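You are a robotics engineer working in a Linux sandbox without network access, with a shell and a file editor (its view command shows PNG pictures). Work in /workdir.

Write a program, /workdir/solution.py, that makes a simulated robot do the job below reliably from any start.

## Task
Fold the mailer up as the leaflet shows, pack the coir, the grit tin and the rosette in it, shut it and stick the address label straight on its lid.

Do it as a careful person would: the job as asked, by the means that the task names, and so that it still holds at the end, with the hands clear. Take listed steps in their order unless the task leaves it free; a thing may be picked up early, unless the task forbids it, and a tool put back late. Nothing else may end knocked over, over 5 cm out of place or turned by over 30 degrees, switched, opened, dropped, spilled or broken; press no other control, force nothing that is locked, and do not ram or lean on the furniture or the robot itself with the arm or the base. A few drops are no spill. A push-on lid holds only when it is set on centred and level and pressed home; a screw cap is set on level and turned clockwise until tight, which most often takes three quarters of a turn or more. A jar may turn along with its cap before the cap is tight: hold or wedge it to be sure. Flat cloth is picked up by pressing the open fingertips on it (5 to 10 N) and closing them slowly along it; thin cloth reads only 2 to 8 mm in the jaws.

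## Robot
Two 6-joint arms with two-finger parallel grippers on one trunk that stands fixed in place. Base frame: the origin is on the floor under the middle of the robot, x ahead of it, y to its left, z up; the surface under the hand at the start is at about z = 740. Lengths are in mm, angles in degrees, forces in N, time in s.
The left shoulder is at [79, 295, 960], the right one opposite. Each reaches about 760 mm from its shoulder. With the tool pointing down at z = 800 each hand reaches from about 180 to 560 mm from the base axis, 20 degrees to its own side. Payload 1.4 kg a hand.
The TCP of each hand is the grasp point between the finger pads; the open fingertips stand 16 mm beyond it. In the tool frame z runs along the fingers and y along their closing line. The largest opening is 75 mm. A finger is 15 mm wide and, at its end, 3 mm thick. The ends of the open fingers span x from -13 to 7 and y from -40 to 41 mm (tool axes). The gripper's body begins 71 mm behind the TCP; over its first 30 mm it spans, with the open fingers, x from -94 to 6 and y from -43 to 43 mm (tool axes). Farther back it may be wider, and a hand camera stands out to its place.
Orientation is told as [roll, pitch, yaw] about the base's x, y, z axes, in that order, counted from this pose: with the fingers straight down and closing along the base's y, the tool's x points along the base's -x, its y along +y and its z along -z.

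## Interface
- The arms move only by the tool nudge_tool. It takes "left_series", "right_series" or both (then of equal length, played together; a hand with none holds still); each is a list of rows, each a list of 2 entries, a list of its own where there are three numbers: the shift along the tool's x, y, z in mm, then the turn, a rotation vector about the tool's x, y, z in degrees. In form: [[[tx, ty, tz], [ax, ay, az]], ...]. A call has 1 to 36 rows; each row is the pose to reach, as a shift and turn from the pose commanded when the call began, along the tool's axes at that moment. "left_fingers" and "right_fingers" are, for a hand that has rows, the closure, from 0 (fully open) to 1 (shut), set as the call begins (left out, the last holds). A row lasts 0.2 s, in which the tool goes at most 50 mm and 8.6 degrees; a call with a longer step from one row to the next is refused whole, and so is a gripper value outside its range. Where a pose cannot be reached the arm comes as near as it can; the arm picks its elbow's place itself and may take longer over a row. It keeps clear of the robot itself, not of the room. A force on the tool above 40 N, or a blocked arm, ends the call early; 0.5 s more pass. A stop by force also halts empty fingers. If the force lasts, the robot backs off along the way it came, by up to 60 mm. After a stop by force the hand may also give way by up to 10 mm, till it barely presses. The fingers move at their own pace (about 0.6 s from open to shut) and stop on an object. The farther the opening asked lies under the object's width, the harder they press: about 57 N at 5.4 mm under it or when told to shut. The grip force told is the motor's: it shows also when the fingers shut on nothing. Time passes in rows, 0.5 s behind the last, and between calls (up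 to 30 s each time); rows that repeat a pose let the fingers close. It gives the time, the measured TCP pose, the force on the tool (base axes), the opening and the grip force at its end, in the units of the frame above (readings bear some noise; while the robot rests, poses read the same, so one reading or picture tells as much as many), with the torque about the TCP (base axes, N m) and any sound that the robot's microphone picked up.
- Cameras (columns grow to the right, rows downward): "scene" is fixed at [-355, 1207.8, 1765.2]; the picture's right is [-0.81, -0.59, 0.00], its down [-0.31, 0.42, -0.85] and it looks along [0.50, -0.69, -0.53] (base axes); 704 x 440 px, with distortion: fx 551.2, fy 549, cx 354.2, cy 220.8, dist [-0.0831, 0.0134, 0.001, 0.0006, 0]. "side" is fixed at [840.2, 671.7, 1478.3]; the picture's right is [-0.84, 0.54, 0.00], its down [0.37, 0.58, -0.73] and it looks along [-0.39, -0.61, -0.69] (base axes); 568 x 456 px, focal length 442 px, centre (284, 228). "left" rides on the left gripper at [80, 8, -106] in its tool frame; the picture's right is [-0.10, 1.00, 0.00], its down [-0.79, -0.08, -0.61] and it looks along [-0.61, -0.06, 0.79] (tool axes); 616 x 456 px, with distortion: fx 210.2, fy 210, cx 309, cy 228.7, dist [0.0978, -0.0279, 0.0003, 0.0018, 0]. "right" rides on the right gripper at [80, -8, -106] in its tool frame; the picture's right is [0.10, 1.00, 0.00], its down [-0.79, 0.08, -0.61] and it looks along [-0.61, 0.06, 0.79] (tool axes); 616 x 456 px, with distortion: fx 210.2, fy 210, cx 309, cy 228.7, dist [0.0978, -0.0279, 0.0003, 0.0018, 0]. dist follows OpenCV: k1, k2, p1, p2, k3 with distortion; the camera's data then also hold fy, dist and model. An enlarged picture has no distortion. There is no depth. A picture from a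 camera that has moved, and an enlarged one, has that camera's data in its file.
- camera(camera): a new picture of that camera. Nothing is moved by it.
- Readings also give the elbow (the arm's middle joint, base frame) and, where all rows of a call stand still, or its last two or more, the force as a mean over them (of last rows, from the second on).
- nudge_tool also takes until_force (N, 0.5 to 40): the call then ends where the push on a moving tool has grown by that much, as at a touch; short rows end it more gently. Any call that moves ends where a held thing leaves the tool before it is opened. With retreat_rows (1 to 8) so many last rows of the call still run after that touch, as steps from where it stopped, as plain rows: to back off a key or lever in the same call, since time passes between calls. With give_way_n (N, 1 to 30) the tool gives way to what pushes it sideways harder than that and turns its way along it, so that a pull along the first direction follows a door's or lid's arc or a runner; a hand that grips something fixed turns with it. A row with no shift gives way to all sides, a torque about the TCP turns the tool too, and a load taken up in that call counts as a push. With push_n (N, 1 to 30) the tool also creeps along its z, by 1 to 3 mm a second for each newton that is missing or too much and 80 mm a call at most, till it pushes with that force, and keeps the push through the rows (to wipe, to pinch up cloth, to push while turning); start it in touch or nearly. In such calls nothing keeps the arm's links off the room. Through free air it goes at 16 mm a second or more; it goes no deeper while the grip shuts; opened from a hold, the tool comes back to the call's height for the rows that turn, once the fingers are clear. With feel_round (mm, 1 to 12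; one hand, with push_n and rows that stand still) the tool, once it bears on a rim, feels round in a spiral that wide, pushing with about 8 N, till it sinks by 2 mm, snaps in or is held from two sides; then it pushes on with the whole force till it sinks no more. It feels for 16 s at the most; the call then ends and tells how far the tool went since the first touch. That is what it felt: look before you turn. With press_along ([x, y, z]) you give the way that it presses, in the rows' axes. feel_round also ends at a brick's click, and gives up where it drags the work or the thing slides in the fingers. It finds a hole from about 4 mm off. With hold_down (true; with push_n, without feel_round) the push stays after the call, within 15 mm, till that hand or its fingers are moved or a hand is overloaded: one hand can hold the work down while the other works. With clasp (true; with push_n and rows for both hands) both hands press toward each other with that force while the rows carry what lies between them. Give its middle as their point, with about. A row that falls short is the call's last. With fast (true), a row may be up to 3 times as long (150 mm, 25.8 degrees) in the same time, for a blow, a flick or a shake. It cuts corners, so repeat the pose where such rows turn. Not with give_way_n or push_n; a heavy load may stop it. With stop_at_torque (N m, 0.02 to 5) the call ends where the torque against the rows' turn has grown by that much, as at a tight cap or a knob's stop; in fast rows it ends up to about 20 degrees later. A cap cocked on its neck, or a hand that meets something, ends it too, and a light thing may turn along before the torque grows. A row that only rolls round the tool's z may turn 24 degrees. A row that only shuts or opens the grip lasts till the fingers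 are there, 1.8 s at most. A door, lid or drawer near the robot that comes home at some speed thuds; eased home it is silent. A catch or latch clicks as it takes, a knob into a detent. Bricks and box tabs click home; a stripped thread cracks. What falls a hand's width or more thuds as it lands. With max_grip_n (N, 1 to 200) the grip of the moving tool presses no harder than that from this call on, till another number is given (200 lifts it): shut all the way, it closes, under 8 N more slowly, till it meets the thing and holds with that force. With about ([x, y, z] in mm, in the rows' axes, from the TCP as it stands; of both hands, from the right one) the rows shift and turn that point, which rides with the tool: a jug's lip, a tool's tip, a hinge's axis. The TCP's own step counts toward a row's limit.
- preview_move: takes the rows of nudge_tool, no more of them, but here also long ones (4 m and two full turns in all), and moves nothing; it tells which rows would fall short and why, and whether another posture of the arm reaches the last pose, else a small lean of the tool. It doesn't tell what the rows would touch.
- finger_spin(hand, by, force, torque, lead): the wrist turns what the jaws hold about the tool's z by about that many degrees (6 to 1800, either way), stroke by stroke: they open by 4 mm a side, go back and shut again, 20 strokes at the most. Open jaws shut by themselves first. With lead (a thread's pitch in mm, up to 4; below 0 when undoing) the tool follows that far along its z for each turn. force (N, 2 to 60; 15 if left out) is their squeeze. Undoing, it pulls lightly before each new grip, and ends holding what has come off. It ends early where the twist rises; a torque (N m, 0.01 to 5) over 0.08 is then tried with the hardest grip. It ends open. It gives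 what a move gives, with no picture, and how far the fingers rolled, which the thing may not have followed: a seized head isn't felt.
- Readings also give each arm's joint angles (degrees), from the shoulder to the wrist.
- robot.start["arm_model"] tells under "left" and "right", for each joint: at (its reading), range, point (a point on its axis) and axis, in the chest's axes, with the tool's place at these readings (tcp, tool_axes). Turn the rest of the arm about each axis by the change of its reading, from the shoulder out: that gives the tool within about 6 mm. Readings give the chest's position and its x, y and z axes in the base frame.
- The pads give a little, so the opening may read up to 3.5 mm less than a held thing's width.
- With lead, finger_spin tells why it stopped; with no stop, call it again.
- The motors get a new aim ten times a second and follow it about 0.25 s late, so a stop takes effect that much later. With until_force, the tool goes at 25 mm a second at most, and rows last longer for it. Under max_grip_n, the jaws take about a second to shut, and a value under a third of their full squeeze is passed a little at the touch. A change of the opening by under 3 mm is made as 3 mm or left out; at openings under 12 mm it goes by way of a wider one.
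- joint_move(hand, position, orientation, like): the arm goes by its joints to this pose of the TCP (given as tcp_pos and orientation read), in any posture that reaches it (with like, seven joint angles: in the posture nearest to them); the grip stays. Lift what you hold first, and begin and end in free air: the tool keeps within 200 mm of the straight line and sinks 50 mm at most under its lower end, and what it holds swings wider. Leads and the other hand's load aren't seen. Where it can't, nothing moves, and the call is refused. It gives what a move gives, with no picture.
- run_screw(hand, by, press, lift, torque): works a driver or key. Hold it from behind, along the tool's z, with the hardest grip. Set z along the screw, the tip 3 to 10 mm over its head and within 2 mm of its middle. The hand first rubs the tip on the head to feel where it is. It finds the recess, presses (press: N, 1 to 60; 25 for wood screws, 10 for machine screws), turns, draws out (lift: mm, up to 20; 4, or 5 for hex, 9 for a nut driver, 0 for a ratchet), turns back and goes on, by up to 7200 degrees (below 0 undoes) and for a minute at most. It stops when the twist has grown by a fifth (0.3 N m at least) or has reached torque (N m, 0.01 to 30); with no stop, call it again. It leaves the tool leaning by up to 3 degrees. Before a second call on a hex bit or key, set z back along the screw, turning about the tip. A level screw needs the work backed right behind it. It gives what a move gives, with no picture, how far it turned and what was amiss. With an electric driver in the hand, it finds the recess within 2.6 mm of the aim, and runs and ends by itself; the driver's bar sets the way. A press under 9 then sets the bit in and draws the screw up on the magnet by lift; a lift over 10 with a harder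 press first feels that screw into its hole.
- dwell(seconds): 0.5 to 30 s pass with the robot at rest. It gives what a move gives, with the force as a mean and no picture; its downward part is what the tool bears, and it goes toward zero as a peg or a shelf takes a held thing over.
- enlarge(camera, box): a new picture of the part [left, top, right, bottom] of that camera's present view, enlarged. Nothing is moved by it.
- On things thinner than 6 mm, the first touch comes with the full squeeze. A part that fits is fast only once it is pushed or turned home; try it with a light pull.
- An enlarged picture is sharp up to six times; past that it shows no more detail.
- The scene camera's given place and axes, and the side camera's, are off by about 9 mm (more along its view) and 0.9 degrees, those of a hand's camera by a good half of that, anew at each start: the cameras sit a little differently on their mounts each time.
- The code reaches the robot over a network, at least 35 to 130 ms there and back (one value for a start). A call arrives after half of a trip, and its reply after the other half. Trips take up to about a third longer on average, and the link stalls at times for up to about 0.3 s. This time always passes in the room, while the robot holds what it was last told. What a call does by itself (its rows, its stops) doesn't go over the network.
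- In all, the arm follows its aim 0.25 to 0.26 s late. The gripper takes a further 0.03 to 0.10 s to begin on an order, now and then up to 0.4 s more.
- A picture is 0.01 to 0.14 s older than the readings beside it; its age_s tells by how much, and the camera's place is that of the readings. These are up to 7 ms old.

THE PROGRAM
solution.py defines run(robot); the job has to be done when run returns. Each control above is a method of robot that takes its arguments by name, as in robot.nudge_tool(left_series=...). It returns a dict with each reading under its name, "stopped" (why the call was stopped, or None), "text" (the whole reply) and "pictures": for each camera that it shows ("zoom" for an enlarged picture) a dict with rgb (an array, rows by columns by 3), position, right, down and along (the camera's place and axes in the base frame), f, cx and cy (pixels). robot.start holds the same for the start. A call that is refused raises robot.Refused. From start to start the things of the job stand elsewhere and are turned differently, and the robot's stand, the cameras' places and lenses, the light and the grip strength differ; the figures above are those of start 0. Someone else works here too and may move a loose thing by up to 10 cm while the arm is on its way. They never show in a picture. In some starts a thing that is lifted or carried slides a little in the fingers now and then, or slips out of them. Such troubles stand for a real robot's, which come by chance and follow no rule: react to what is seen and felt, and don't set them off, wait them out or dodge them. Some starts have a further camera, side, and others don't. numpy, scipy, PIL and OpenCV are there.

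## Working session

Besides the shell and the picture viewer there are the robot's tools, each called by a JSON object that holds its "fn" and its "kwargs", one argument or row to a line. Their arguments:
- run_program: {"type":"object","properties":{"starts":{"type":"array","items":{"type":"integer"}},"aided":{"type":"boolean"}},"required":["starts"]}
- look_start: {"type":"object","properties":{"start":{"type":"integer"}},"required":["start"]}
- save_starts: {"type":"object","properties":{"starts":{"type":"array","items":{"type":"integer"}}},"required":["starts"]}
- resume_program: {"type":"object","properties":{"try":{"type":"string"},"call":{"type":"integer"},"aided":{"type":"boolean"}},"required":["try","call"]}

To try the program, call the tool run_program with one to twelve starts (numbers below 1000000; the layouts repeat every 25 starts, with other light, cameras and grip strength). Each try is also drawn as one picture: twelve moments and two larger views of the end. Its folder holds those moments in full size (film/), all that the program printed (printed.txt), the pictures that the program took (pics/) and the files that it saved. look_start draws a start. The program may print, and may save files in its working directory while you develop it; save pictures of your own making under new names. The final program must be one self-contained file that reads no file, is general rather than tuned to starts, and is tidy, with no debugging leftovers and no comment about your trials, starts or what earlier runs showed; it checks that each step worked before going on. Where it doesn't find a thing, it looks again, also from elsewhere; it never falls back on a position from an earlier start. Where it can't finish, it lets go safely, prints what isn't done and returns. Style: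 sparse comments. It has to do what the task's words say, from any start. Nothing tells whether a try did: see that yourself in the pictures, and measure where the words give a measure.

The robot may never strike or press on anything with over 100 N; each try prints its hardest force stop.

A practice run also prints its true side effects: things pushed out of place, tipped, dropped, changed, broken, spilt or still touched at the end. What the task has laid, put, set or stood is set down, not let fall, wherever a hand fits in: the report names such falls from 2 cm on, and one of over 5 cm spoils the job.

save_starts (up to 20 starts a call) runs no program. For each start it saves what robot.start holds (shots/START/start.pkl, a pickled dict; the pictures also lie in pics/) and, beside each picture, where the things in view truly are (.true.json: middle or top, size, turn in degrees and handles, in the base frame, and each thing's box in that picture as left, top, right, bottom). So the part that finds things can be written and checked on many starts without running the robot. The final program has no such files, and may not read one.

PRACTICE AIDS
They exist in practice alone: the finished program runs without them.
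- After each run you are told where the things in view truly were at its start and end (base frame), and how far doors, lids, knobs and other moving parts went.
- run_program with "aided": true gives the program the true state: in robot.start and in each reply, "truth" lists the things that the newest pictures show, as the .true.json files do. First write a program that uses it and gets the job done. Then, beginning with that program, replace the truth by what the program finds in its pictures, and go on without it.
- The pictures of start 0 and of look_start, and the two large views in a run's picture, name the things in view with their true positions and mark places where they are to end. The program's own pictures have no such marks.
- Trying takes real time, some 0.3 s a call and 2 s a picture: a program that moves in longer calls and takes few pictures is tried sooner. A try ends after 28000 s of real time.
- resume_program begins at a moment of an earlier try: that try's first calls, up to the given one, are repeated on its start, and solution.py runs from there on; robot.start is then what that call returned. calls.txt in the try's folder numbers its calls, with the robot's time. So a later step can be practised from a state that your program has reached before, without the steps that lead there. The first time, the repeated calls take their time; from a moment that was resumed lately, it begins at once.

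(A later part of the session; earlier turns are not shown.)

```bash
cd /workdir; cat dev.py; cat dry.py; cat solution.py
```

```text
import sys, pickle, glob, os, traceback
from bot import *
from PIL import Image
np.set_printoptions(precision=1,suppress=True,linewidth=200)
FULL={'front':'front wall','back':'back wall','lid':'lid','tuck':'tuck flap'}
for k in SG: FULL.update({k+' '+a:k+' '+b for a,b in [('front ear',)*2,('back ear',)*2,('wing','lid wing'),('outer','outer wall'),('top','wall top'),('inner','inner wall')]})
def extra(r): return [l for l in r['text'].split('\n') if l and not l.startswith(('left_','right_','chest','time_s','left joints','right joints'))]
def short(n): return n if ' ' not in n else n[0].upper()+(''.join(w[0] for w in n.split()[1:]) if 'ear' in n else n.split()[1][:3])
def true_things(th,X=lambda p:p):
    def rim(c,yaw,a,b,z): return [X(vec(*c[:2],0)+rv(UP*yaw)@(u*a/2,v*b/2,740+z)) for u in np.linspace(-1,1,9) for v in np.linspace(-1,1,9) if max(abs(u),abs(v))==1]
    t=th['address label']; P=rim(t['centre']+rv(UP*(t['yaw']+90))[:,0]*37.7,t['yaw'],120,118,77)
    t=th['grit tin']; P+=rim(t['centre'],t['yaw'],100,260,9)+rim(t['centre'],t['yaw'],60,215,42)
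    return np.array(P)
class Dev(Bot):
    n=0; gauge=None
    def __init__(s,robot):
        s.th={}; s.note(robot.start); super().__init__(robot)
    def note(s,r):
        for t in r.get('truth',[]): s.th[t['name']]=t
        if r.get('truth'):
            s.fresh={t['name'] for t in r['truth']}
            if 'mailer' not in s.fresh and 'mailer' in s.th:
                Q,t=Mailer((0,0,0),np.eye(3),s.angles()).panels(); A,Bq=[],[]
                for n in ('front','back','left outer','right outer','lid'):
                    if 'mailer '+FULL[n] in s.fresh:
                        P=np.array(PARTS[n][3]); i=NAMES.index(n); A.append(complex(*(Q[i]@(*(P.min(0)+P.max(0))/2,0)+t[i])[:2])); Bq.append(complex(*s.th['mailer '+FULL[n]]['centre'][:2]))
                if len(A)>1 and np.std(A)>25:
                    A,Bq=np.array(A),np.array(Bq); k=((Bq-Bq.mean())*np.conj(A-A.mean())).sum(); k/=abs(k); c=Bq.mean()-k*A.mean()
                    s.th['mailer']=dict(s.th['mailer'],centre=[c.real,c.imag,741],yaw=np.degrees(np.angle(k))-90,tilt=0)
    def call(s,name,**kw):
        s.n+=1; r=super().call(name,**kw); s.note(r)
        if name=='preview_move': return r
        f=sys._getframe(1)
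        while f.f_back and f.f_code.co_filename.endswith(('bot.py','dev.py')): via=f.f_code.co_name; f=f.f_back
        notes=[e[:6]+'..'+e[e.find('(row'):][:90] if 'out of reach' in e else e[:110] for e in extra(r) if 'stops so far' not in e and (name not in ('camera','enlarge') or 'heard' in e)]
        hands=[h for h in SG if h+'_series' in kw]
        if hands or notes:
            T=s.truth() if s.gauge else Frame(380,0,0); out='%d %s:%d %s'%(s.n,f.f_code.co_name,f.f_lineno,via[:4])
            for h in hands: out+=' %s %d %d %d F %d %d %d w%.3g'%(h[0].upper(),*T.local(h,s.tip(h)).round(),*(T.axes(h).T@s.force(h)).round(),round(s.width(h),1))
            if s.gauge:
                if not hasattr(s,'told'): s.told={}
                now=s.angles()|{'x':T.o[0],'y':T.o[1],'yaw':T.yaw,'tilt':s.th['mailer']['tilt']}
                for n,a in now.items():
                    if abs(a-s.told.get(n,0))>=2: s.told[n]=a; out+=' %s=%.0f'%(short(n),a)
            print(out,*['!! '+e for e in notes])
        return r
    def judge(s,h,cam,shift,tilt,loose,box,share):
        true=s.model() if s.gauge else box; f=sys._getframe(2)
        while f.f_code.co_filename.endswith('eye.py'): f=f.f_back
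        os.makedirs('looks',exist_ok=True); pickle.dump((h,cam.rgb,cam.o,cam.R,cam.f,cam.c,cam.dist,s.box,shift,tilt,loose,true,[n for n,f in FULL.items() if 'mailer '+f in s.fresh]),open('looks/%03d.pkl'%s.n,'wb'))
        print('%d %s:%d LOOK %s q%.2f err %d %d r%.1f t%.0f'%(s.n,f.f_code.co_name,f.f_lineno,h[0].upper(),share,*(true.R.T@(box.o-true.o))[:2].round(),logR(true.R.T@box.R)[2],norm(logR(true.R.T@box.R)[:2])),' '.join('%s=%.0f/%.0f%s'%(short(n),box.A[n],true.A[n],'' if 'mailer '+FULL[n] in s.fresh else '?') for n in NAMES[1:] if loose.get(n.replace(' ','_'),0)>3 or abs(box.A[n]-true.A[n])>6 and 'mailer '+FULL[n] in s.fresh))
    def true_things(s):
        import t1
        here=os.getcwd(); os.chdir('/workdir'); th=t1.things(int(here.split('start')[-1])%25); os.chdir(here)
        return true_things(th,s.X)
    def set_gauge(s,box):
        if 'mailer' not in s.th: return
        m=s.th['mailer']; Q=box.R@rv((0,0,-m['yaw']-90)); s.gauge=Q,box.o-Q@(*m['centre'][:2],740); print('gauge',box.o[:2]-m['centre'][:2],logR(Q)[2].round(1))
    def X(s,p): return s.gauge[0]@p+s.gauge[1]
    def truth(s):
        m=s.th['mailer']; return Frame(*s.X(m['centre'])[:2],m['yaw']+90+logR(s.gauge[0])[2])
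    def angles(s): return {n:s.th['mailer '+f]['now'] for n,f in FULL.items() if 'mailer '+f in s.th}
    def st(s,M,tag,h,*names,at=TIP,side=None):
        if 'mailer' not in s.th: return print(tag,h[0],M.local(h,s.tip(h,at)).round(),'F',s.force(h).round(),'w%.0f'%s.width(h))
        T=s.truth(); d=M.R.T@(T.o-M.o); full=lambda n:'mailer '+FULL.get(n,FULL.get((side or h)+' '+n))
        A=' '.join('%s=%s'%(''.join(w[0] for w in n.split()) if ' ' in n else n[:3],'%.0f'%s.th[full(n)]['now'] if full(n) in s.fresh else '?') for n in names)
        print(tag,h[0],M.local(h,s.tip(h,at)).round().astype(int),'F',(M.axes(h).T@s.force(h)).round().astype(int),'w%.0f'%s.width(h),A,'M %.0f %.0f r%.0f t%.0f'%(*d[:2],T.yaw-M.yaw,s.th['mailer']['tilt']))
    def all(s): print('  ALL',' | '.join(f"{n} {a:.0f}" for n,a in s.angles().items() if abs(a)>2),'| M',s.truth().o[:2],'%.0f'%s.truth().yaw)
    def pic(s,cam,name=None):
        p=s.call('camera',camera=cam)['pictures'][cam]
        if name: Image.fromarray(p['rgb']).save(name+'.png')
        return p
    def zoom(s,cam,X,w,name):
        if not hasattr(s,'cams'): s.cams={}
        if cam not in s.cams: s.cams[cam]=Cam(s.pic(cam))
        c=s.cams[cam].px(X); H,W=s.cams[cam].rgb.shape[:2]; h=w*H/W; x=np.clip(c[0],w,W-w); y=np.clip(c[1],h,H-h)
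        Image.fromarray(s.call('enlarge',camera=cam,box=[int(x-w),int(y-h),int(x+w),int(y+h)])['pictures']['zoom']['rgb']).save(name+'.png')
    def model(s):
        T=s.truth(); m=s.th['mailer']; box=Mailer(T.o,T.R,s.angles())
        if m['tilt']:
            def off(v):
                b=Mailer(T.o+v[:3],T.R@rv(v[3:]),box.A); Q,t=b.panels(); out=[]
                for n,f in [('base',0),*FULL.items()]:
                    k='mailer '+f if f else 'mailer'
                    if k in s.fresh and n.split()[-1] in ('base','front','back','outer','inner','top'):
                        P=np.array(PARTS[n][3]); i=NAMES.index(n); out+=list(Q[i]@(*(P.min(0)+P.max(0))/2,0)+t[i]-s.X(s.th[k]['centre']))
                return np.r_[out,v*.05]
            v=least_squares(off,np.zeros(6)).x; box=Mailer(T.o+v[:3],T.R@rv(v[3:]),box.A)
        return box
    def keep(s,h,tag):
        shot=s.shot(h); pickle.dump((shot.h,shot.cam.rgb,*shot.place(s.err[h]),s.model(),[n for n,f in FULL.items() if 'mailer '+f in s.fresh]),open('/workdir/keep/%s_%s.pkl'%(os.getcwd().split('/')[-1][:3]+'%d'%s.last['time_s'],tag),'wb'))
    def __getstate__(s): return {k:v for k,v in s.__dict__.items() if k!='robot'}
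def key(r): return '/workdir/ck/%.1f_%.1f_%.1f.pkl'%(r['time_s'],*r['left_tcp_pos'][:2])
def mark(B,stage):
    B.stage=stage; os.makedirs('/workdir/ck',exist_ok=True); pickle.dump(B,open(key(B.last),'wb')); print('== %s /%d t=%.0f'%(stage,B.n,B.last['time_s']))
def begin(robot):
    sys.stdout=open('log.txt','w',buffering=1)
    if robot.start['time_s']==0: B=Dev(robot); B.stage=None; return B
    now=vec(robot.start['time_s'],*robot.start['left_tcp_pos'][:2]); far=lambda f: round(norm((vec(*map(float,f.split('/')[-1][:-4].split('_')))-now)*(.5,1,1)),2)
    fs=[f for f in glob.glob('/workdir/ck/*.pkl') if far(f)<3]
    if not fs:
        f=max([f for f in glob.glob('/workdir/ck/*.pkl') if float(f.split('/')[-1].split('_')[0])<now[0]],key=os.path.getmtime); print('older',f)
        B=pickle.load(open(f,'rb')); B.robot=robot; B.last=robot.start; B.note(robot.start); B.sync(L,R); return B
    B=pickle.load(open(min(fs,key=far),'rb')); B.robot=robot; return B
def play(robot,stages,until=None):
    B=begin(robot); stages=[(f.__name__,f) for f in stages]; names=[n for n,f in stages]
    for n,f in stages[names.index(B.stage) if B.stage else 0:]:
        mark(B,n)
        if n==until: return
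        try: f(B)
        except Failed as e: print('FAILED',e); B.all(); B.pic(L,'zL'); B.pic(R,'zR'); return
    mark(B,'end')
"dry run of stages: IK margins by line for given places"
import sys, job, eye, bot, dev, t1, collections
from job import *
class Fake(Bot):
    def __init__(s,box,first):
        s.err={h:np.zeros(18) for h in SG}; s.cmd={h:parked(h) for h in SG}; s.pressed={}; s.stop=None; s.box=box; s.first=first; s.rows=[]; s.w={L:0,R:0}
        s.last={h+'_moment':[0,0,0] for h in SG}
    def pose(s,h): return s.cmd[h]
    def force(s,h): return vec(0,0,30)
    def width(s,h): return 70
    def feel(s,h,force=8): s.cmd[h]=lifted(s.cmd[h],-8)
    def reaches(s,h,pose): return True
    def send(s,rows,jaws=None,**k):
        f=sys._getframe(1)
        while not f.f_code.co_filename.endswith('job.py'): f=f.f_back
        s.w.update(jaws or {})
        for h,w in rows.items(): s.cmd[h]=w[-1]; s.rows+=[('%s:%d%s'%(f.f_code.co_name,f.f_lineno,h[0].upper()),h,p,s.w[h],s.box.copy()) for p in w]
        return True
def nolook(B,h,*a,**k): return B.place
job.look=eye.look=nolook
def dry(first,place,stages=None,things=None):
    if things is None: job.spot=lambda B,x,*a:Frame(x,*place)
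    B=Fake(Mailer((380,place[0],740),rv(UP*place[1])),first); B.things=things
    for f in stages or STAGES[1:]: f(B)
    return B
def worst(B,lim=4):
    W={}
    for tag,h,p,w,box in B.rows:
        q,m=ik(h,*p); j=np.minimum(q-LIMITS[:,0],LIMITS[:,1]-q)
        if m<W.get(tag,(lim,))[0]: W[tag]=m,'J%d'%(j.argmin()+1) if j.min()<=m+1e-6 else 'far'
    return ' '.join('%s %.0f%s'%(t,*v) for t,v in W.items())
if __name__=='__main__':
    for first,y,yaw in [(R,0,0),(R,50,0),(R,110,0),(R,80,-10),(R,80,10),(R,-50,0)]:
        print(first,y,yaw,worst(dry(first,(y,yaw))))
import sys; sys.path.insert(0,'/workdir')
from dev import *
from job import *
def run(robot):
    B=begin(robot); B.jaws(R,0); M=B.truth(); print(M.o,M.yaw)
    stick(B,M,B.grip); mark(B,'stuck')
```

```bash
cd /workdir; cat job_old.py
```

```text
from eye import *
from dev import mark  #D
def watch(B,M,h,*names,**k): return lambda t,h=h: B.st(M,t,h,*names,**k)  #D
def side_watch(B,M,h): return watch(B,M,h,'outer','top','inner','front ear','back ear','front','back',side=h)  #D
def drag(B,M,T,a,b,z=0,pitch=0):
    "Two fingertips press on the card and slide it from M to T."
    A=rv((0,-pitch,0))@DOWN; P=lambda F,h,up: (F.o+F.axes(h)@(a,b,z+up)-A@TIP,A)
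    B.travel({h:P(M,h,70) for h in SG},{L:0,R:0}); B.go({h:P(M,h,14) for h in SG},rest=1)
    for h in SG: B.feel(h)
    goal={h:B.pose(h)[0]+P(T,h,0)[0]-P(M,h,0)[0] for h in SG}
    for _ in range(3):
        d={h:(goal[h]-B.pose(h)[0])*(1,1,0) for h in SG}; far=max(map(norm,d.values())); n=int(far/12)+1
        if far<5: break
        B.shift({h:[d[h]*min(1,i/n) for i in range(1,n+2)] for h in SG},push_n=6,along=-UP); B.st(T,'drag',L)
    B.sync(L,R); B.shift({h:[UP*z for z in (4,15,40,70,70)] for h in SG}); B.sync(L,R); B.st(T,'up',L)
def ear_pose(M,h,end,angle,r,wall,z,off,cam,ahead,out,force):
    "end is -1 for a front ear and 1 for a back ear."
    n=vec(-end*cd(angle),-sd(angle),0); p=vec(end*(64+z*cd(wall)/sd(wall)-r*sd(angle)),100+r*cd(angle),z)-n*off
    return lead(h,M(h,p,lean(ahead,out),cam,vec(4,0,16)),M.axes(h)@n*force)
def back_ear(B,M,h,start=-35,wall=84):
    s=watch(B,M,h,'back ear','back','front',at=vec(4,0,16))
    def P(angle,r=45,off=4,force=2,z=36):
        grip=[np.interp(angle,[-55,0,30,60,90,120,150],v) for v in ([240,240,228,212,202,200,200],[5,-10,-20,-27,-28,-31,-35],[34,34,32,30,22,20,20])]
        return ear_pose(M,h,1,angle,r,wall,z,off,*grip,force)
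    B.go({h:[P(0,110,0,0,120),P(start,92,26,0,50),P(start,90,26,0),P(start,40,24,0)]},{h:0},rest=1); s('behind')
    for w in [[(start,36),(0,34)],[(30,34),(60,35)],[(90,36),(120,38)],[(140,40),(160,42)],[(176,44,4,5)]]:
        B.go({h:[P(*v) for v in w]},step=8,rest=1)
    s('in')
    B.go({h:[P(140,44,4,0),P(110,44,4,0),P(100,40,4,0,60),P(100,40,4,0,95)]},step=15,rest=1); s('off')
def front_ear(B,M,h,wall=80):
    s=watch(B,M,h,'front ear','front','back',at=vec(4,0,16))
    P=lambda angle,r=45,off=4,force=2,z=36: ear_pose(M,h,-1,angle,r,wall,z,off,208,-6+max(0,angle)/25,8+max(0,angle)/12,force)
    B.go({h:[P(0,52,24,0,100),P(0,50,24,0)]},{h:0},rest=1); s('behind')
    for w in [[(20,42),(45,42),(70,42)],[(90,42),(120,42)],[(140,44),(165,44)],[(176,44,4,5)]]:
        B.go({h:[P(*v) for v in w]},step=8,rest=1)
    s('in')
    B.go({h:[P(140,44,4,0),P(110,44,4,0),P(100,40,4,0,60),P(100,40,4,0,95)]},step=15,rest=1); s('off')
def side_pose(M,h,b,z,out,w=0,force=(0,0),finger=-1,ahead=-29,a=-12):
    "finger is -1 for the inner finger and 1 for the outer one."
    up=unit(vec(np.tan(np.radians(ahead)),sd(out),cd(out)))
    return lead(h,M(h,(a,b,z),up,pad=vec(0,finger*cd(out),-finger*sd(out))*(w/2+1e-3)),M.axes(h)@vec(0,*force),TIP)
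def raise_side(B,M,h,tilt=15):
    s=side_watch(B,M,h); S=lambda *a,**k: side_pose(M,h,*a,**k)
    o=OTHER[h]; p,T=B.cmd[o]; pivot=p+T@TIP
    def tilted(angle): Q=rv(M.R@(SG[h]*angle,0,0)); return pivot+Q@(p-pivot),Q@T
    def P(angle,outer,out,r=60,off=3,force=3):
        a=angle+outer; hinge=vec(-100+203*cd(angle),203*sd(angle))
        return S(*hinge+r*vec(cd(a),sd(a))+off*vec(sd(a),-cd(a)),out,force=force*vec(-sd(a),cd(a)))
    B.go({h:S(245,190,30)},{h:0}); B.go({o:tilted(tilt)},turn=3,rest=1); s('tilted')
    B.go({h:[S(270,130,50),S(262,80,58)]},rest=1); s('near')
    B.go({h:P(tilt,0,62,60,10,0)},step=12,rest=1); s('under')
    for v in [(tilt,20,56),(tilt*.6,40,52),(0,62,48),(0,88,45)]:
        B.go({h:P(*v),o:tilted(v[0])},step=8,turn=3,rest=1); s(v[1])
def roll(B,M,h):
    s=side_watch(B,M,h); S=lambda *a,**k: side_pose(M,h,*a,**k)
    B.go({h:S(110,105,42,0,(-3,0))},step=8,rest=1); s('up')
    B.go({h:S(104,110,42,75,(-3,0))},{h:75},step=8,rest=1); s('open')
    B.go({h:S(72,102,45,75,(-3,-2))},step=8,rest=1); s('over')
    B.go({h:S(54,72,45,75,(0,-4))},step=8,rest=1); s('down')
    for w,out,z in [(60,34,22),(52,18,15),(46,0,9),(32,0,9),(20,0,10),(0,0,10)]:
        B.insist({h:S(106,z,out,max(w,10),(0,0),1)},{h:w},rest=2); s(w)
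    B.jaws(h,36); s('open')
    B.zoom('scene',M.o+(0,-60,40),90,'s3')
def tow(B,h,M,T):
    "Slides the box, held by a wall, from M to T."
    p,A=B.cmd[h]; Q=T.R@M.R.T
    B.go({h:(T.o+Q@(p-M.o),Q@A)},step=15,turn=4,rest=2); B.st(T,'towed',h,'front','back')
def hold_ears(B,M,h,a=2):
    s=side_watch(B,M,h); S=lambda b,z,a=a: side_pose(M,h,b,z,0,ahead=-34,a=a)
    B.go({h:[S(170,100,-10),S(106,90,-8),S(106,40),S(106,13)]},{h:46},rest=1); B.settle(h); s('over')
    B.go({h:S(100,13)},{h:20},rest=1); B.settle(h); B.jaws(h,0); s('shut')
def seat(B,M,h):
    s=side_watch(B,M,h); S=lambda *a,**k: side_pose(M,h,*a,**k)
    B.go({h:[S(100,60,0),S(100,92,0)]}); B.go({h:S(99.5,84,0,a=5)},{h:0},rest=2); B.settle(h); s('over')
    B.hold(h,22); s('pressed'); B.unhold(h,20*UP); s('off')
def hold_side(B,M,h):
    s=side_watch(B,M,h); S=lambda b,z: side_pose(M,h,b,z,0,ahead=-30,a=0)
    B.go({h:[S(100,95),S(100,30)]},{h:36},rest=1); B.settle(h); B.jaws(h,0); s('held')
def let_go(B,M,h):
    B.jaws(h,40); B.shift({h:[UP*z for z in (10,30,50,70,90,110)]})

def grasp(place,side,tilt):
    "A hand that closes across `side` and leans toward it, with its fingertips at `place`."
    T=axes(-UP*cd(tilt)-side*sd(tilt),side)
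    return place-T@vec(3,0,16),T
def pack(B,M,name,width,land,b,tilt):
    t=B.th[name]; c=B.X(t['centre']); c[2]=t['foot_top_z'][0]+5
    sides=[rv(UP*(t['yaw']+k))[:,0] for k in ((0,180) if name=='coir' else range(0,360,15))]
    side=max(sides,key=lambda v:ik(L,*grasp(c,v,tilt))[1]); G=grasp(c,side,tilt); print(name,ik(L,*G))
    B.go({L:[lifted(B.cmd[L],max(0,900-B.cmd[L][0][2])),lifted(G,120),lifted(G,60)]},{L:min(75,width+22)},step=40,rest=1); B.pic(L,'g'+name[0])
    B.go({L:G},step=15,rest=1); B.settle(L); B.jaws(L,0,rows=6,max_grip_n=12); print(B.width(L),B.last['left_grasp_force'])
    P=lambda b,z: grasp(M.o+M.R@(-2,b,z),M.R[:,1],tilt)
    B.go({L:[lifted(G,20),lifted(G,95),P(land,105)]},step=30,rest=1); B.settle(L); print(B.width(L)); B.pic(L,'h'+name[0])
    B.go({L:[P(land,30),P(land,10),P(b,9)]},step=12,rest=1); B.st(M,'down',L,'lid')
    B.jaws(L,B.width(L)+10,max_grip_n=200); B.go({L:[P(b+10*sd(tilt),25),P(b+30*sd(tilt),110)]},step=20)
    print(name,M.local(L,B.X(B.th[name]['centre'])),B.th[name]['tilt']); B.st(M,'up',L,'lid')
def lid_watch(B,M,h): return watch(B,M,h,'lid','tuck','left wing','right wing')  #D
def hold_front(B,M,h,b=60):
    P=lambda z,a=-62.5: M(h,(a,b,z),lean(0,15),0)
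    B.travel({h:P(120,-75)},{h:30}); B.go({h:[P(85),P(42)]},rest=1); B.settle(h); B.jaws(h,0); lid_watch(B,M,h)('held')
def leave_front(B,M,h):
    B.jaws(h,30); B.shift({h:[M.axes(h)@(-z/8,z/3,z) for z in (10,30,50,80,110)]}); B.travel({h:M(h,(-60,230,170),lean(-10,10),-30)})
def on_lid(lid,u,v=0):
    "A point u along the lid from its hinge and v off its inner face."
    return vec(64-u*sd(lid)-v*cd(lid),0,70+u*cd(lid)-v*sd(lid))
def fold_wing(B,M,h,lid):
    s=lid_watch(B,M,h)
    def P(angle,r=48,off=5,force=3):
        n=on_lid(lid,0,cd(angle))-on_lid(lid,0)-vec(0,sd(angle),0)
        return lead(h,M(h,on_lid(lid,66,r*sd(angle))+(0,93+r*cd(angle),0)-n*off,slant(40,np.interp(angle,[0,60,165],[0,-5,-45])),(0,0,-1)),M.axes(h)@n*force,TIP)
    B.travel({h:P(0,110,25,0)},{h:0}); B.go({h:P(0,46,25,0)},rest=1); s('behind')
    for w in [(0,25,50),(75,100),(120,140),(155,),(168,)]:
        B.go({h:[P(v) for v in w]},step=10,rest=1); s(w[-1])
    B.go({h:[P(v,48,5,0) for v in (140,110,80,60)]+[P(50,48,30,0),P(40,100,30,0)]},step=20,rest=1); s('off')
def fold_tuck(B,M,h,lid):
    s=lid_watch(B,M,h)
    def P(angle,r=30,down=0):
        w=vec(-sd(angle),0,cd(angle)); inc=np.interp(angle,[20,80],[38,25])
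        return M(h,on_lid(lid,125)+(0,25+(r-30)*.8,-down)+w*r,w*cd(inc)+(0,sd(inc),0),0)
    B.travel({h:P(5,95)},{h:50}); B.go({h:P(5)},rest=1); B.jaws(h,0); s('shut')
    for w in [(25,30,6),(50,30,10),(70,30,12),(84,30,12),(45,30,0)]:
        B.go({h:P(*w)},step=12,turn=5,rest=1); s(w[0])
    B.jaws(h,30); B.go({h:P(45,95)},rest=1); s('off')
def shut(B,M,h,lid,tuck):
    s=lid_watch(B,M,h); o=OTHER[h]
    def P(lid,tuck,w,tilt,r=42,off=2):
        a=lid+tuck; p=on_lid(lid,125)+r*vec(-sd(a),0,cd(a))+off*vec(cd(a),0,sd(a))
        return M(h,p+(0,10,0),lean(-tilt,8),0,pad=vec(-cd(tilt),0,-sd(tilt))*w/2)
    start=P(lid,tuck,75,25,42,18)
    B.travel({h:lifted(start,45)},{h:75}); B.go({h:start},rest=1); s('behind')
    for v in [(lid+2,55,75,24),(6,75,75,22),(14,95,75,20),(26,105,75,18),(36,110,75,15)]:
        B.go({h:P(*v)},step=8,rest=1); s(v[:2])
    for v in [(37,115,60,13),(38,122,48,12),(38,130,38,13)]:
        B.insist({h:P(*v)},{h:v[2]},step=8,rest=2); s(v[:2])
    for lid in (48,58,66,72):
        B.insist({h:P(lid,130,38,lid-25)},step=8,rest=1); s(lid)
    B.zoom('scene',M.o+(0,0,80),100,'s1')
    Q=lambda lid,off: M(o,on_lid(lid,55,-off)+(0,45,0),lean(-3,25),0)
    B.travel({o:Q(72,70)},{o:0}); B.go({o:Q(72,0)},step=10,rest=1); s('held',o)
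    p,T=B.cmd[h]; B.insist({h:(p-T[:,2]*50,T)},step=8,rest=1); s('out')
    for lid in (80,86,92):
        B.go({o:Q(lid,-3)},step=5,rest=1); s(lid,o)
    B.hold(o,15); s('pressed',o); B.zoom('scene',M.o+(0,0,80),100,'s2'); B.unhold(o,70*UP); s('free',o)
    B.call('dwell',seconds=10); s('later',o); B.zoom('scene',M.o+(0,0,80),100,'s3')
def label_pose(F,grip,tilt,z,back=0,a=0):
    "The right hand on the label's free end, which is bent up by tilt; z is the height of the bend."
    slew,side=grip; end=vec(-cd(tilt),0,sd(tilt)); up=end*cd(slew)+(0,sd(slew),0)
    return F(R,vec(a-15.3,0,z)+end*15+up*back,up,np.cross((sd(tilt),0,cd(tilt)),up)*side)
def margin(h,*poses): return min(ik(h,*pose)[1] for pose in poses)
def label_watch(B,F):  #D
    def s(tag,h=R):  #D
        t=B.th['address label']; f=B.th['label feeder']; n=F.R.T@B.pose(R)[1][:,1]; T=B.truth()  #D
        print(tag,F.local(R,B.tip(h)).round(),'th %.1f'%np.degrees(np.arctan(n[0]/n[2])),'F',B.force(h).round(),'w%.1f'%B.width(h),'label',F.local(R,B.X(t['centre'])).round(),t['yaw'],t['tilt'],t['foot_top_z'],'address label' in B.fresh,f['centre'][:2],'M',F.local(R,T.o)[:2],B.th['mailer']['yaw'])  #D
    return s  #D
def peel(B,F):
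    s=label_watch(B,F); way=[(25,73,24),(12,75),(9,85,12,0)]
    def room(grip): return min(10,margin(R,*[label_pose(F,grip,*v) for v in way]))-abs(grip[0])/6
    grips=sorted([(slew,side) for slew in range(-55,56,5) for side in (1,-1)],key=room)[::-1]
    grip=next((g for g in grips[:14] if all(B.reaches(R,label_pose(F,g,*v)) for v in way)),grips[0]); P=lambda *v: label_pose(F,grip,*v); print(grip,room(grip))
    B.travel({R:P(35,110,30)},{R:30}); B.travel({R:P(*way[0])}); B.settle(R); s('near')
    B.go({R:[P(22,74),P(*way[1])]},step=10,rest=1); B.settle(R); s('in')
    B.jaws(R,14); B.jaws(R,0,rows=4); s('shut')
    mark(B,'pinched')
    for v in [(11,77,5),(10,80,10),(9,85,14),(9,95,16),(12,110,16)]:
        B.go({R:P(*v)},step=10,rest=2); s(v)
        if B.force(R)[2]<-13: raise Failed('stuck')
    B.travel({R:P(35,150,0,-8)}); s('up')
    return grip
def stick(B,M,grip):
    s=label_watch(B,M); low=max(2,.9*(abs(grip[0])-25))
    P=lambda z,back=0: label_pose(M,grip,36,70+z,back,61.3-np.sqrt(61.3**2-min(z,36)**2))
    B.travel({R:P(65)}); B.settle(R); s('over')
    for z in np.linspace(36,low,4):
        B.go({R:P(z)},step=4,rest=2); s(z)
    B.zoom('scene',M.o+UP*70,50,'a20')
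    Q=lambda a,b,z: M(L,(a,b,z),lean(5,20),0)
    B.travel({L:Q(32,10,110)},{L:0}); B.go({L:Q(32,5,78)},rest=1); B.hold(L,12); s('held',L); B.zoom('scene',M.o+UP*70,50,'a50')
    B.jaws(R,12); s('open')
    for back in (5,10,15,22,40):
        B.go({R:P(low,back)},step=5,rest=1); s(back)
    B.zoom('scene',M.o+UP*70,50,'a60')
    B.unhold(L); s('free',L); B.zoom('scene',M.o+UP*70,50,'a70')
```

```bash
cd /workdir; cat see.py; cat t1.py | head -30; cat lg; cat cat.py; python3 dry.py
```

```text
from kin import *
class Cam:
    def __init__(s,p):
        s.rgb=p['rgb']; s.o=vec(*p['position'])
        s.R=Rotation.from_matrix(np.stack([p['right'],p['down'],p['along']],1)).as_matrix()
        s.f=vec(p['f'],p.get('fy',p['f'])); s.c=vec(p['cx'],p['cy']); s.dist=vec(*p.get('dist',[0]*5))
        I=np.log(s.rgb.astype(np.float32)+12); s.tone=I.mean(2); s.warm=I[...,0]-I[...,2]
        grey=(cv2.blur(s.warm,(3,3))<.2)&(s.tone<4.8)
        s.arm=cv2.dilate(cv2.morphologyEx(grey.astype(np.uint8),cv2.MORPH_OPEN,np.ones((7,7))),np.ones((9,9)))
        s.img=np.dstack([s.tone,1.6*cv2.GaussianBlur(s.warm,(0,0),.7),s.arm.astype(np.float32)])
    def px(s,X):
        d=(X-s.o)@s.R; z=np.maximum(d[...,2],1); x,y=np.clip(d[...,0]/z,-1.9,1.9),np.clip(d[...,1]/z,-1.9,1.9)
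        k1,k2,p1,p2,k3=s.dist; r=np.minimum(x*x+y*y,3.2); g=1+k1*r+k2*r*r+k3*r**3
        return np.stack([x*g+2*p1*x*y+p2*(r+2*x*x),y*g+p1*(r+2*y*y)+2*p2*x*y],-1)*s.f+s.c
    def ray(s,uv):
        K=np.array([[s.f[0],0,s.c[0]],[0,s.f[1],s.c[1]],[0,0,1]])
        n=cv2.undistortPointsIter(np.array(uv,float).reshape(-1,1,2),K,s.dist,None,None,(3,40,1e-8))[:,0]
        return (np.c_[n,np.ones(len(n))]@s.R.T).reshape(*np.shape(uv)[:-1],3)
    def on(s,uv,z): r=s.ray(uv); return s.o+r*(z-s.o[2])/r[...,2:]
    def at(s,uv,img=None):
        m=uv.reshape(len(uv),-1,2).astype(np.float32); img=s.img if img is None else img
        v=cv2.remap(img,m[...,0],m[...,1],cv2.INTER_LINEAR,borderValue=(0,0,1) if img is s.img else 0)
        return v.reshape(*uv.shape[:-1],*img.shape[2:])
def mirrored(P): return P+[(a,-b) for a,b in P[::-1]]
# name: parent, a point of the hinge, its axis, the flat outline
PARTS={'base':(None,(0,0),(0,1,0),mirrored([(-64,103),(64,103)])),
 'front':('base',(-64,0),(0,1,0),mirrored([(-133.5,100),(-64,100)])),
 'back':('base',(64,0),(0,-1,0),mirrored([(64,100),(133,100)])),
 'lid':('back',(133,0),(0,-1,0),mirrored([(133,93),(258,93)])),
 'tuck':('lid',(258,0),(0,-1,0),mirrored([(258,87),(298,87),(309,84),(317,76),(320,65)]))}
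for g,k in ((1,'left'),(-1,'right')):
    for n,(parent,b,P) in {
        'front ear':('front',100,[(-67,100),(-67,157),(-71,161),(-116,161),(-128.5,136),(-131,100)]),
        'back ear':('back',100,[(67,100),(67,157),(71,161),(116,161),(128.5,136),(131,100)]),
        'wing':('lid',93,[(135,93),(136,100),(144,117),(161,137),(188,154),(230,154),(251,93)]),
        'outer':('base',103,[(-66,103),(-66,173),(66,173),(66,103)]),
        'top':(k+' outer',172,[(-63,172),(-63,179),(63,179),(63,172)]),
        'inner':(k+' top',179,[(-62,179),(-58.5,246),(58.5,246),(62,179)])}.items():
        PARTS[k+' '+n]=(parent,(0,g*b),(g,0,0),[(a,g*v) for a,v in P])
NAMES=list(PARTS)
def chain(n): return [n]+chain(PARTS[n][0]) if n else []
MOVES=np.array([[m in chain(n) for m in NAMES] for n in NAMES])
CUT,CREASE,SLOT=0,1,2
def edgelets():
    E=[]
    def add(i,u,v,kind,out):
        n=max(1,round(np.linalg.norm(v-u)/13))
        E.extend(np.r_[i,kind,u+(v-u)*(j+.5)/n,0,(v-u)/n,0,out,0] for j in range(n))
    def along(n,u,v): return all(abs(np.cross(np.r_[w-PARTS[n][1],0],PARTS[n][2])[2])<1.5 for w in (u,v))
    for i,n in enumerate(NAMES):
        P=np.array(PARTS[n][3],float)
        for u,v in zip(P,np.roll(P,-1,0)):
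            out=unit([u[1]-v[1],v[0]-u[0]]); out*=np.sign(out@(u-P.mean(0)))
            if i and along(n,u,v): add(i,u,v,CREASE,out)
            elif np.linalg.norm(u-v)>7.5 and not any(PARTS[m][0]==n and along(m,u,v) for m in NAMES): add(i,u,v,CUT,out)
    for a in (-34,34):
        for b in (-96.7,96.7):
            add(0,vec(a-12,b),vec(a+12,b),SLOT,vec(0,1))
            for e in (-1,1): add(0,vec(a+13.2*e,b-1.2),vec(a+13.2*e,b+1.2),CUT,vec(-e,0))
    E=np.array(E)
    return E[:,0].astype(int),E[:,1].astype(int),E[:,2:5],E[:,5:8],E[:,8:]
PANEL,KIND,MID,SPAN,OUT=edgelets()
def sides(P):
    P=np.array(P,float); N=(np.roll(P,-1,0)-P)[:,::-1]*(1,-1); N/=np.linalg.norm(N,axis=1)[:,None]
    N*=np.sign(((P-P.mean(0))*N).sum(1))[:,None]
    return N,(N*P).sum(1)
SIDES=[sides(PARTS[n][3]) for n in NAMES]
class Mailer:
    def __init__(s,o,R,A={}): s.o=vec(*o); s.R=np.array(R); s.A={n:A.get(n,0.) for n in NAMES}
    def copy(s): return Mailer(s.o,s.R,s.A)
    def panels(s):
        P={}
        for n,(parent,p,axis,_) in PARTS.items():
            Rp,tp=P[parent] if parent else (s.R,s.o+1.5*s.R[:,2]); Q=rv(vec(*axis)*s.A[n]); p=vec(*p,0)
            P[n]=Rp@Q,tp+Rp@(p-Q@p)
        return np.array([v[0] for v in P.values()]),np.array([v[1] for v in P.values()])
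    def edges(s,eye):
        "middles and spans of the edge pieces, on the faces that are turned to the eye"
        Q,t=s.panels(); Qe=Q[PANEL]; turn=lambda V:np.einsum('nij,nj->ni',Qe,V)
        X=turn(MID)+t[PANEL]; N=Qe[:,:,2]
        return X+1.5*N*np.sign(((eye-X)*N).sum(1))[:,None],turn(SPAN)
    def hidden(s,eye,X,slack=5):
        out=np.zeros(len(X),bool); far=np.linalg.norm(X-eye,axis=1)
        for Q,t,(N,c) in zip(*s.panels(),SIDES):
            e=(eye-t)@Q; x=(X-t)@Q; k=e[2]/(e[2]-x[:,2]+1e-9); hit=e[:2]+(x[:,:2]-e[:2])*k[:,None]
            out|=(k>0)&((1-k)*far>slack)&(abs(x[:,2])>1.6)&((hit@N.T-c).max(1)<1.5)
        return out
def smooth(P,sigma,order=0):
    return gaussian_filter1d(P,sigma,1,order=order,mode='nearest')
def profiles(cam,box,reach):
    "for each visible edge piece, how much the picture looks like it at each distance across it"
    X,T=box.edges(cam.o); U=cam.px(X[:,None]+T[:,None]*np.linspace(-.4,.4,7)[:,None]); u=U[:,3]; t=U[:,6]-U[:,0]
    size=np.linalg.norm(t,axis=1); n=t[:,::-1]*(1,-1)/(size[:,None]+1e-9); H,W=cam.tone.shape
    ok=~box.hidden(cam.o,X)&(abs(u-(W/2,H/2))<(W/2-4,H/2-4)).all(1)&((X-cam.o)@cam.R[:,2]>30)&(size>.5)
    i=np.flatnonzero(ok); d=np.arange(-reach,reach+.1,.5)
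    if not len(i): return i,u[i],n[i],d,np.zeros((0,len(d)))
    P=cam.at(U[i,None]+n[i,None,None]*d[:,None,None]).mean(2)
    step=2*np.linalg.norm(smooth(P[...,:2],1.6,1),axis=2)
    scale=np.linalg.norm(cam.px(X[i]+box.panels()[0][PANEL[i]].transpose(0,2,1)[:,0]*OUT[i,:1]+box.panels()[0][PANEL[i]].transpose(0,2,1)[:,1]*OUT[i,1:2])-u[i],axis=1)
    widths=np.array([2.5,4,6,9]); pick=abs(np.log(widths/(4.5*scale[:,None]+1e-3))).argmin(1)
    valley=np.stack([w*w*smooth(P[...,0],w,2) for w in widths])[pick,np.arange(len(i))]
    flat=(KIND[i]==SLOT)|(KIND[i]==CREASE)&(abs(np.array(list(box.A.values())))[PANEL[i]]<15)
    g=np.where(flat[:,None],np.maximum(valley,0)/np.where(KIND[i]==SLOT,.12,.02)[:,None],step/.05)
    peak=(g>=np.roll(g,1,1))&(g>np.roll(g,-1,1))&(smooth(P[...,2],2)<.02)
    return i,u[i],n[i],d,peak*g*g/(1+g*g)*np.minimum(1,.3+size[i]/8)[:,None]
def twists(box,X,i):
    "motion of points of the panels for a unit of each of the mailer's parameters"
    Q,t=box.panels(); J=np.zeros((len(X),3,5+len(NAMES))); J[:,:,:3]=np.eye(3)
    for k in range(3): J[:,:,3+k]=np.cross(np.eye(3)[k],X-box.o)*np.pi/180
    for k,n in enumerate(NAMES[1:],1):
        J[:,:,5+k]=np.cross(Q[k]@PARTS[n][2],X-t[k]-Q[k]@(*PARTS[n][1],0))*np.pi/180*MOVES[PANEL[i],k][:,None]
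    return J
def grad(cam,X,n): return np.stack([((cam.px(X+e*.1)-cam.px(X))*n).sum(1)*10 for e in np.eye(3)],1)
def fit(cam,box,B,sigmas=(6,4,2.5,1.5,1,.8),z=None):
    """Moves the mailer onto the picture's edges. The columns of B are the changes of
    (x, y, z, turn about x, y, z, hinge angles) that one standard deviation allows."""
    z=np.zeros(B.shape[1]) if z is None else z; now=moved(box,B@z)
    for sigma in sigmas:
        i,u,n,d,g=profiles(cam,now,int(2.5*sigma+8))
        if len(i)<8: return box,0.,0
        X=now.edges(cam.o)[0][i]; J=np.einsum('ni,nij->nj',grad(cam,X,n),twists(now,X,i))@B; z0=z
        for _ in range(6):
            w=g*np.exp(-.5*((d-(J@(z-z0))[:,None])/sigma)**2); total=w.sum(1)
            aim=(w@d)/(total+1e-9)+J@z0; k=total/(total+.3)/max(sigma,1.5)**2
            z=np.linalg.solve(J.T*k@J+np.eye(len(z)),J.T*k@aim)
        now=moved(box,B@z)
    good=(g*np.exp(-.5*((d-(J@(z-z0))[:,None])/sigma)**2)).max(1)
    now.info=J.T*k@J; now.good=(i,good); now.z=z; now.res=aim-J@z; now.u=u
    return now,good.sum()-z@z/4,(cam.at(u[:,None])[:,0,2]<.1).sum()
def moved(box,v): return Mailer(box.o+v[:3],rv(v[3:6])@box.R,{n:box.A[n]+a for n,a in zip(NAMES,np.r_[0,v[6:]])})
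def about(box,point,shift,turn):
    "parameter changes for shifts and for turns about a point"
    B=np.zeros((5+len(NAMES),6)); B[:3,:3]=np.eye(3)*shift; B[3:6,3:]=np.eye(3)*turn
    B[:3,3:]=np.cross(np.eye(3),box.o-point).T*np.radians(turn)
    return B
def likeness(cam,box):
    i,u,n,d,g=profiles(cam,box,6)
    return (g*np.exp(-d*d/4)).max(1,initial=0).sum()-.15*(cam.at(u[:,None])[:,0,2]<.1).sum() if len(i) else 0
def follow(cam,box,shift=8,tilt=0,**loose):
    """The mailer as a picture shows it, from a guess that may be off by the given spreads.
    Also gives the share of edges found and the spread that is left to each angle."""
    hinges=[loose.get(n.replace(' ','_'),1.5) for n in NAMES[1:]]; rigid=about(box,box.o,1,1)*(shift,shift,2*tilt,tilt,tilt,shift/2.5)
    B=np.c_[about(box,cam.o,1,.3),rigid,np.eye(5+len(NAMES))[:,6:]*hinges]; e=np.eye(B.shape[1])
    def worth(z): return likeness(cam,moved(box,B@z))-z@z/4
    def refine(z,sigmas):
        now=fit(cam,box,B,sigmas,z)[0]
        return getattr(now,'z',z)
    starts=[0*e[0]]+[g*e[k] for k in (6,7,9,10,11) for g in (-1.3,1.3) if norm(B[:,k])>2]
    z=max((refine(z,(6,3.5,2,1.2)) for z in starts),key=worth)
    for _ in range(2):
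        for k,spread in enumerate(hinges,12):
            if spread>4:
                best=max((z+e[k]*(v-z[k]) for v in np.arange(-2.6,2.7,3/spread)),key=worth)
                if abs(best[k]-z[k])*spread>2: z=max(z,refine(best,(2,1.2)),key=worth)
        z=max(z,refine(z,(4,2.5,1.5,1)),key=worth)
    now,score,count=fit(cam,box,B,(1,.8),z)
    if not count: return box,0,None
    doubt=np.sqrt(np.diag(B[:,6:]@np.linalg.inv(now.info+e)[6:,6:]@B[:,6:].T))
    found=moved(box,B[:,6:]@now.z[6:]); found.good=now.good  #D
    return found,score/(count+20),doubt
def draw(cam,box,scale=1):
    im=cv2.resize(cam.rgb,None,fx=scale,fy=scale,interpolation=cv2.INTER_CUBIC); X,T=box.edges(cam.o); ok=~box.hidden(cam.o,X)&((X-cam.o)@cam.R[:,2]>30)
    good=dict(zip(*box.good)) if hasattr(box,'good') else {}
    for j in np.flatnonzero(ok):
        a,b=(cam.px(X[j]+np.outer([-.25,.25],T[j]))+.5)*scale-.5
        cv2.line(im,tuple((a*16).astype(int)),tuple((b*16).astype(int)),(0,255,0) if good.get(j,0)>.3 else (255,0,255),1,cv2.LINE_AA,4)
    return im
def fingertips(cam,guess):
    "where the dark fingers end in a hand's picture, near the guessed pixels"
    out=[]; k=4
    for u in np.round(guess).astype(int):
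        crop=cam.rgb[u[1]-30:u[1]+45,u[0]-40:u[0]+40].astype(np.float32)
        red=cv2.resize(cv2.GaussianBlur(crop[...,0],(0,0),.6),None,fx=k,fy=k,interpolation=cv2.INTER_CUBIC)
        level=(np.percentile(red[-60:],8)+np.median(red[:160]))/2
        for _ in range(2):
            dark=cv2.morphologyEx((red<level).astype(np.uint8),cv2.MORPH_OPEN,np.ones((7,7)))
            n,label=cv2.connectedComponents(dark); low=label[-1][label[-1]>0]
            if not len(low): return None
            ys,xs=np.nonzero(label==np.bincount(low).argmax()); y=ys.min(); x=xs[ys<y+3*k].mean()
            if y<4*k or not 8*k<x<72*k: return None
            level=(np.percentile(red[y+5*k:y+20*k,int(x)-3*k:int(x)+3*k],15)+np.median(red[y-4*k:y+4*k,int(x)-8*k:int(x)+8*k]))/2
        out.append(u+(-40,-30)+(vec(x,y-.5)+.5)/k-.5)
    return np.array(out)
def overhead(cam,z,x,y,step,img=None):
    "The picture laid on the level plane at z; rows run along x and columns along y."
    X,Y=np.meshgrid(np.arange(*x,step),np.arange(*y,step),indexing='ij'); P=np.dstack([X,Y,X*0+z])
    return cam.at(np.where(((P-cam.o)@cam.R[:,2]>20)[...,None],cam.px(P),-9),img)
def blank_guesses(cam,count=3):
    "Places at which the outline of the flat blank parts greyer card from warmer wood."
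    V=cv2.resize(overhead(cam,TABLE+3,(0,900),(-500,600),2.),None,fx=.5,fy=.5,interpolation=cv2.INTER_AREA)
    G=np.dstack(np.gradient(cv2.GaussianBlur(V[...,1],(0,0),1.2))); G*=(cv2.dilate(V[...,2],np.ones((3,3)))<.1)[...,None]/(norm(G,2)[...,None]+.03)
    G=cv2.GaussianBlur(G.astype(np.float32),(0,0),1); found=[]; cut=(KIND==CUT)&(PANEL>0)
    for yaw in range(-48,49,3):
        Q=rv((0,0,yaw))[:2,:2]; K=np.zeros((171,171,2),np.float32); i=np.round(MID[cut,:2]@Q.T/4).astype(int)+85
        np.add.at(K,(i[:,0],i[:,1]),OUT[cut,:2]@Q.T)
        S=sum(cv2.filter2D(G[...,c],-1,K[...,c],borderType=cv2.BORDER_CONSTANT) for c in (0,1))[50:145,70:190]
        r,c=np.unravel_index(S.argmax(),S.shape); found.append((S.max(),201+4*r,-219+4*c,yaw))
    best=[]
    for f in sorted(found)[::-1]:
        if all(norm(vec(*f[1:])-b[1:])>12 for b in best): best.append(f)
    return [Mailer((x,y,TABLE),rv((0,0,yaw))) for _,x,y,yaw in best[:count]]
from job import *
import json,glob
np.set_printoptions(precision=0,suppress=True,linewidth=200)
def things(n):
    out={}
    for f in glob.glob('shots/%d/pics/*.true.json'%n):
        t=json.load(open(f))
        for x in (t if isinstance(t,list) else t['things']): out[x['name']]=x
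    return out
if __name__=='__main__':
  for n in range(25):
    th=things(n)
    if 'address label' not in th: print(n,'no label'); continue
    t=th['address label']; F=Frame(*t['centre'][:2],t['yaw']+90); row=[]
    for e in (25,35,45,55):
        ms=[]
        for c in (0,180):
            P=F(R,(-31,0,75),vec(-cd(e),0,sd(e)),c); q,m=ik(R,*P); ms.append(m)
        row.append('%d: %.0f %.0f'%(e,*ms))
    print(n,t['centre'][:2],t['yaw']+90,row,'wristx %.0f'%(F(R,(-31,0,75),vec(-cd(35),0,sd(35)),0)[0][0]-166*cd(35)))
  for x,y,yaw in [(453,82,3),(400,0,0),(450,-50,0),(400,82,0),(400,82,20),(400,82,-20),(450,150,0)]:
    M=Frame(x,y,yaw); row=[]
    for e in (15,25,35,45,55):
        ms=[ik(R,*M(R,(-31,15,72),vec(-cd(e),0,sd(e)),c))[1] for c in (0,180)]
        row.append('%d: %.0f %.0f'%(e,*ms))
    print(x,y,yaw,row)
#!/bin/bash
d=$(ls -d /workdir/runs/* | tail -1); [ -n "$1" ] && d=$(ls -d /workdir/runs/$1_*)
cat $d/log.txt | cut -c1-260; grep -A12 Traceback $d/printed.txt | tail -8; tail -1 $d/calls.txt
import sys,glob
from PIL import Image
d=sorted(glob.glob('/workdir/runs/*'))[-1] if not sys.argv[1].isdigit() else glob.glob('/workdir/runs/%s_*'%sys.argv[1])[0]
names=[a for a in sys.argv[1:] if not a.isdigit()]
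fs=[f for n in names for f in sorted(glob.glob(d+'/'+n+'.png'))]
ims=[Image.open(f) for f in fs]; n=len(ims); c=1 if n==1 else 2 if n<=4 else 3 if n<=9 else 4
w=min(704,1600//c); h=int(w*max(i.size[1]/i.size[0] for i in ims))
W=Image.new('RGB',(w*c,h*((n+c-1)//c)))
for j,i in enumerate(ims): W.paste(i.resize((w,int(w*i.size[1]/i.size[0])),Image.LANCZOS),((j%c)*w,(j//c)*h))
W.save('/workdir/v/a.png'); print(d,[f.split('/')[-1] for f in fs])
right 0 0 pry:41R -31far pry:42R -31far pry:43R -26far raise_front:96R -10J4 raise_front:101R -19J4 raise_front:103R -17J4
right 50 0 pry:39R 2far pry:40R 2far pry:41R -49far pry:42R -49far pry:43R -40far raise_front:96R -4far raise_front:101R -12far raise_front:103R -10J4
right 110 0 pry:35R 3far pry:36R 3far pry:39R -16far pry:40R -16far pry:41R -71far pry:42R -71far pry:43R -60far raise_front:96R -4far raise_front:101R -10far raise_front:103R -1J4
right 80 -10 pry:41R -54far pry:42R -54far pry:43R -40far fold_ear:119R 3J6 fold_ear:120R 2J6
right 80 10 pry:32R -7far pry:34R -5far pry:35R -6far pry:36R -6far pry:39R -19far pry:40R -19far pry:41R -64far pry:42R -64far pry:43R -56far pinch_wing:50R -14far pinch_wing:51R -14far raise_back:69R -4far raise_back:70R -17far raise_back:71R -9far raise_front:96R -35far raise_front:101R -45far raise_front:103R -33far
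right -50 0 pry:41R -14far pry:42R -14far pry:43R -18far raise_back:70R 3far crease_back:83R 4J6 raise_front:96R -18J4 raise_front:101R -26J4 raise_front:103R -23J4
```

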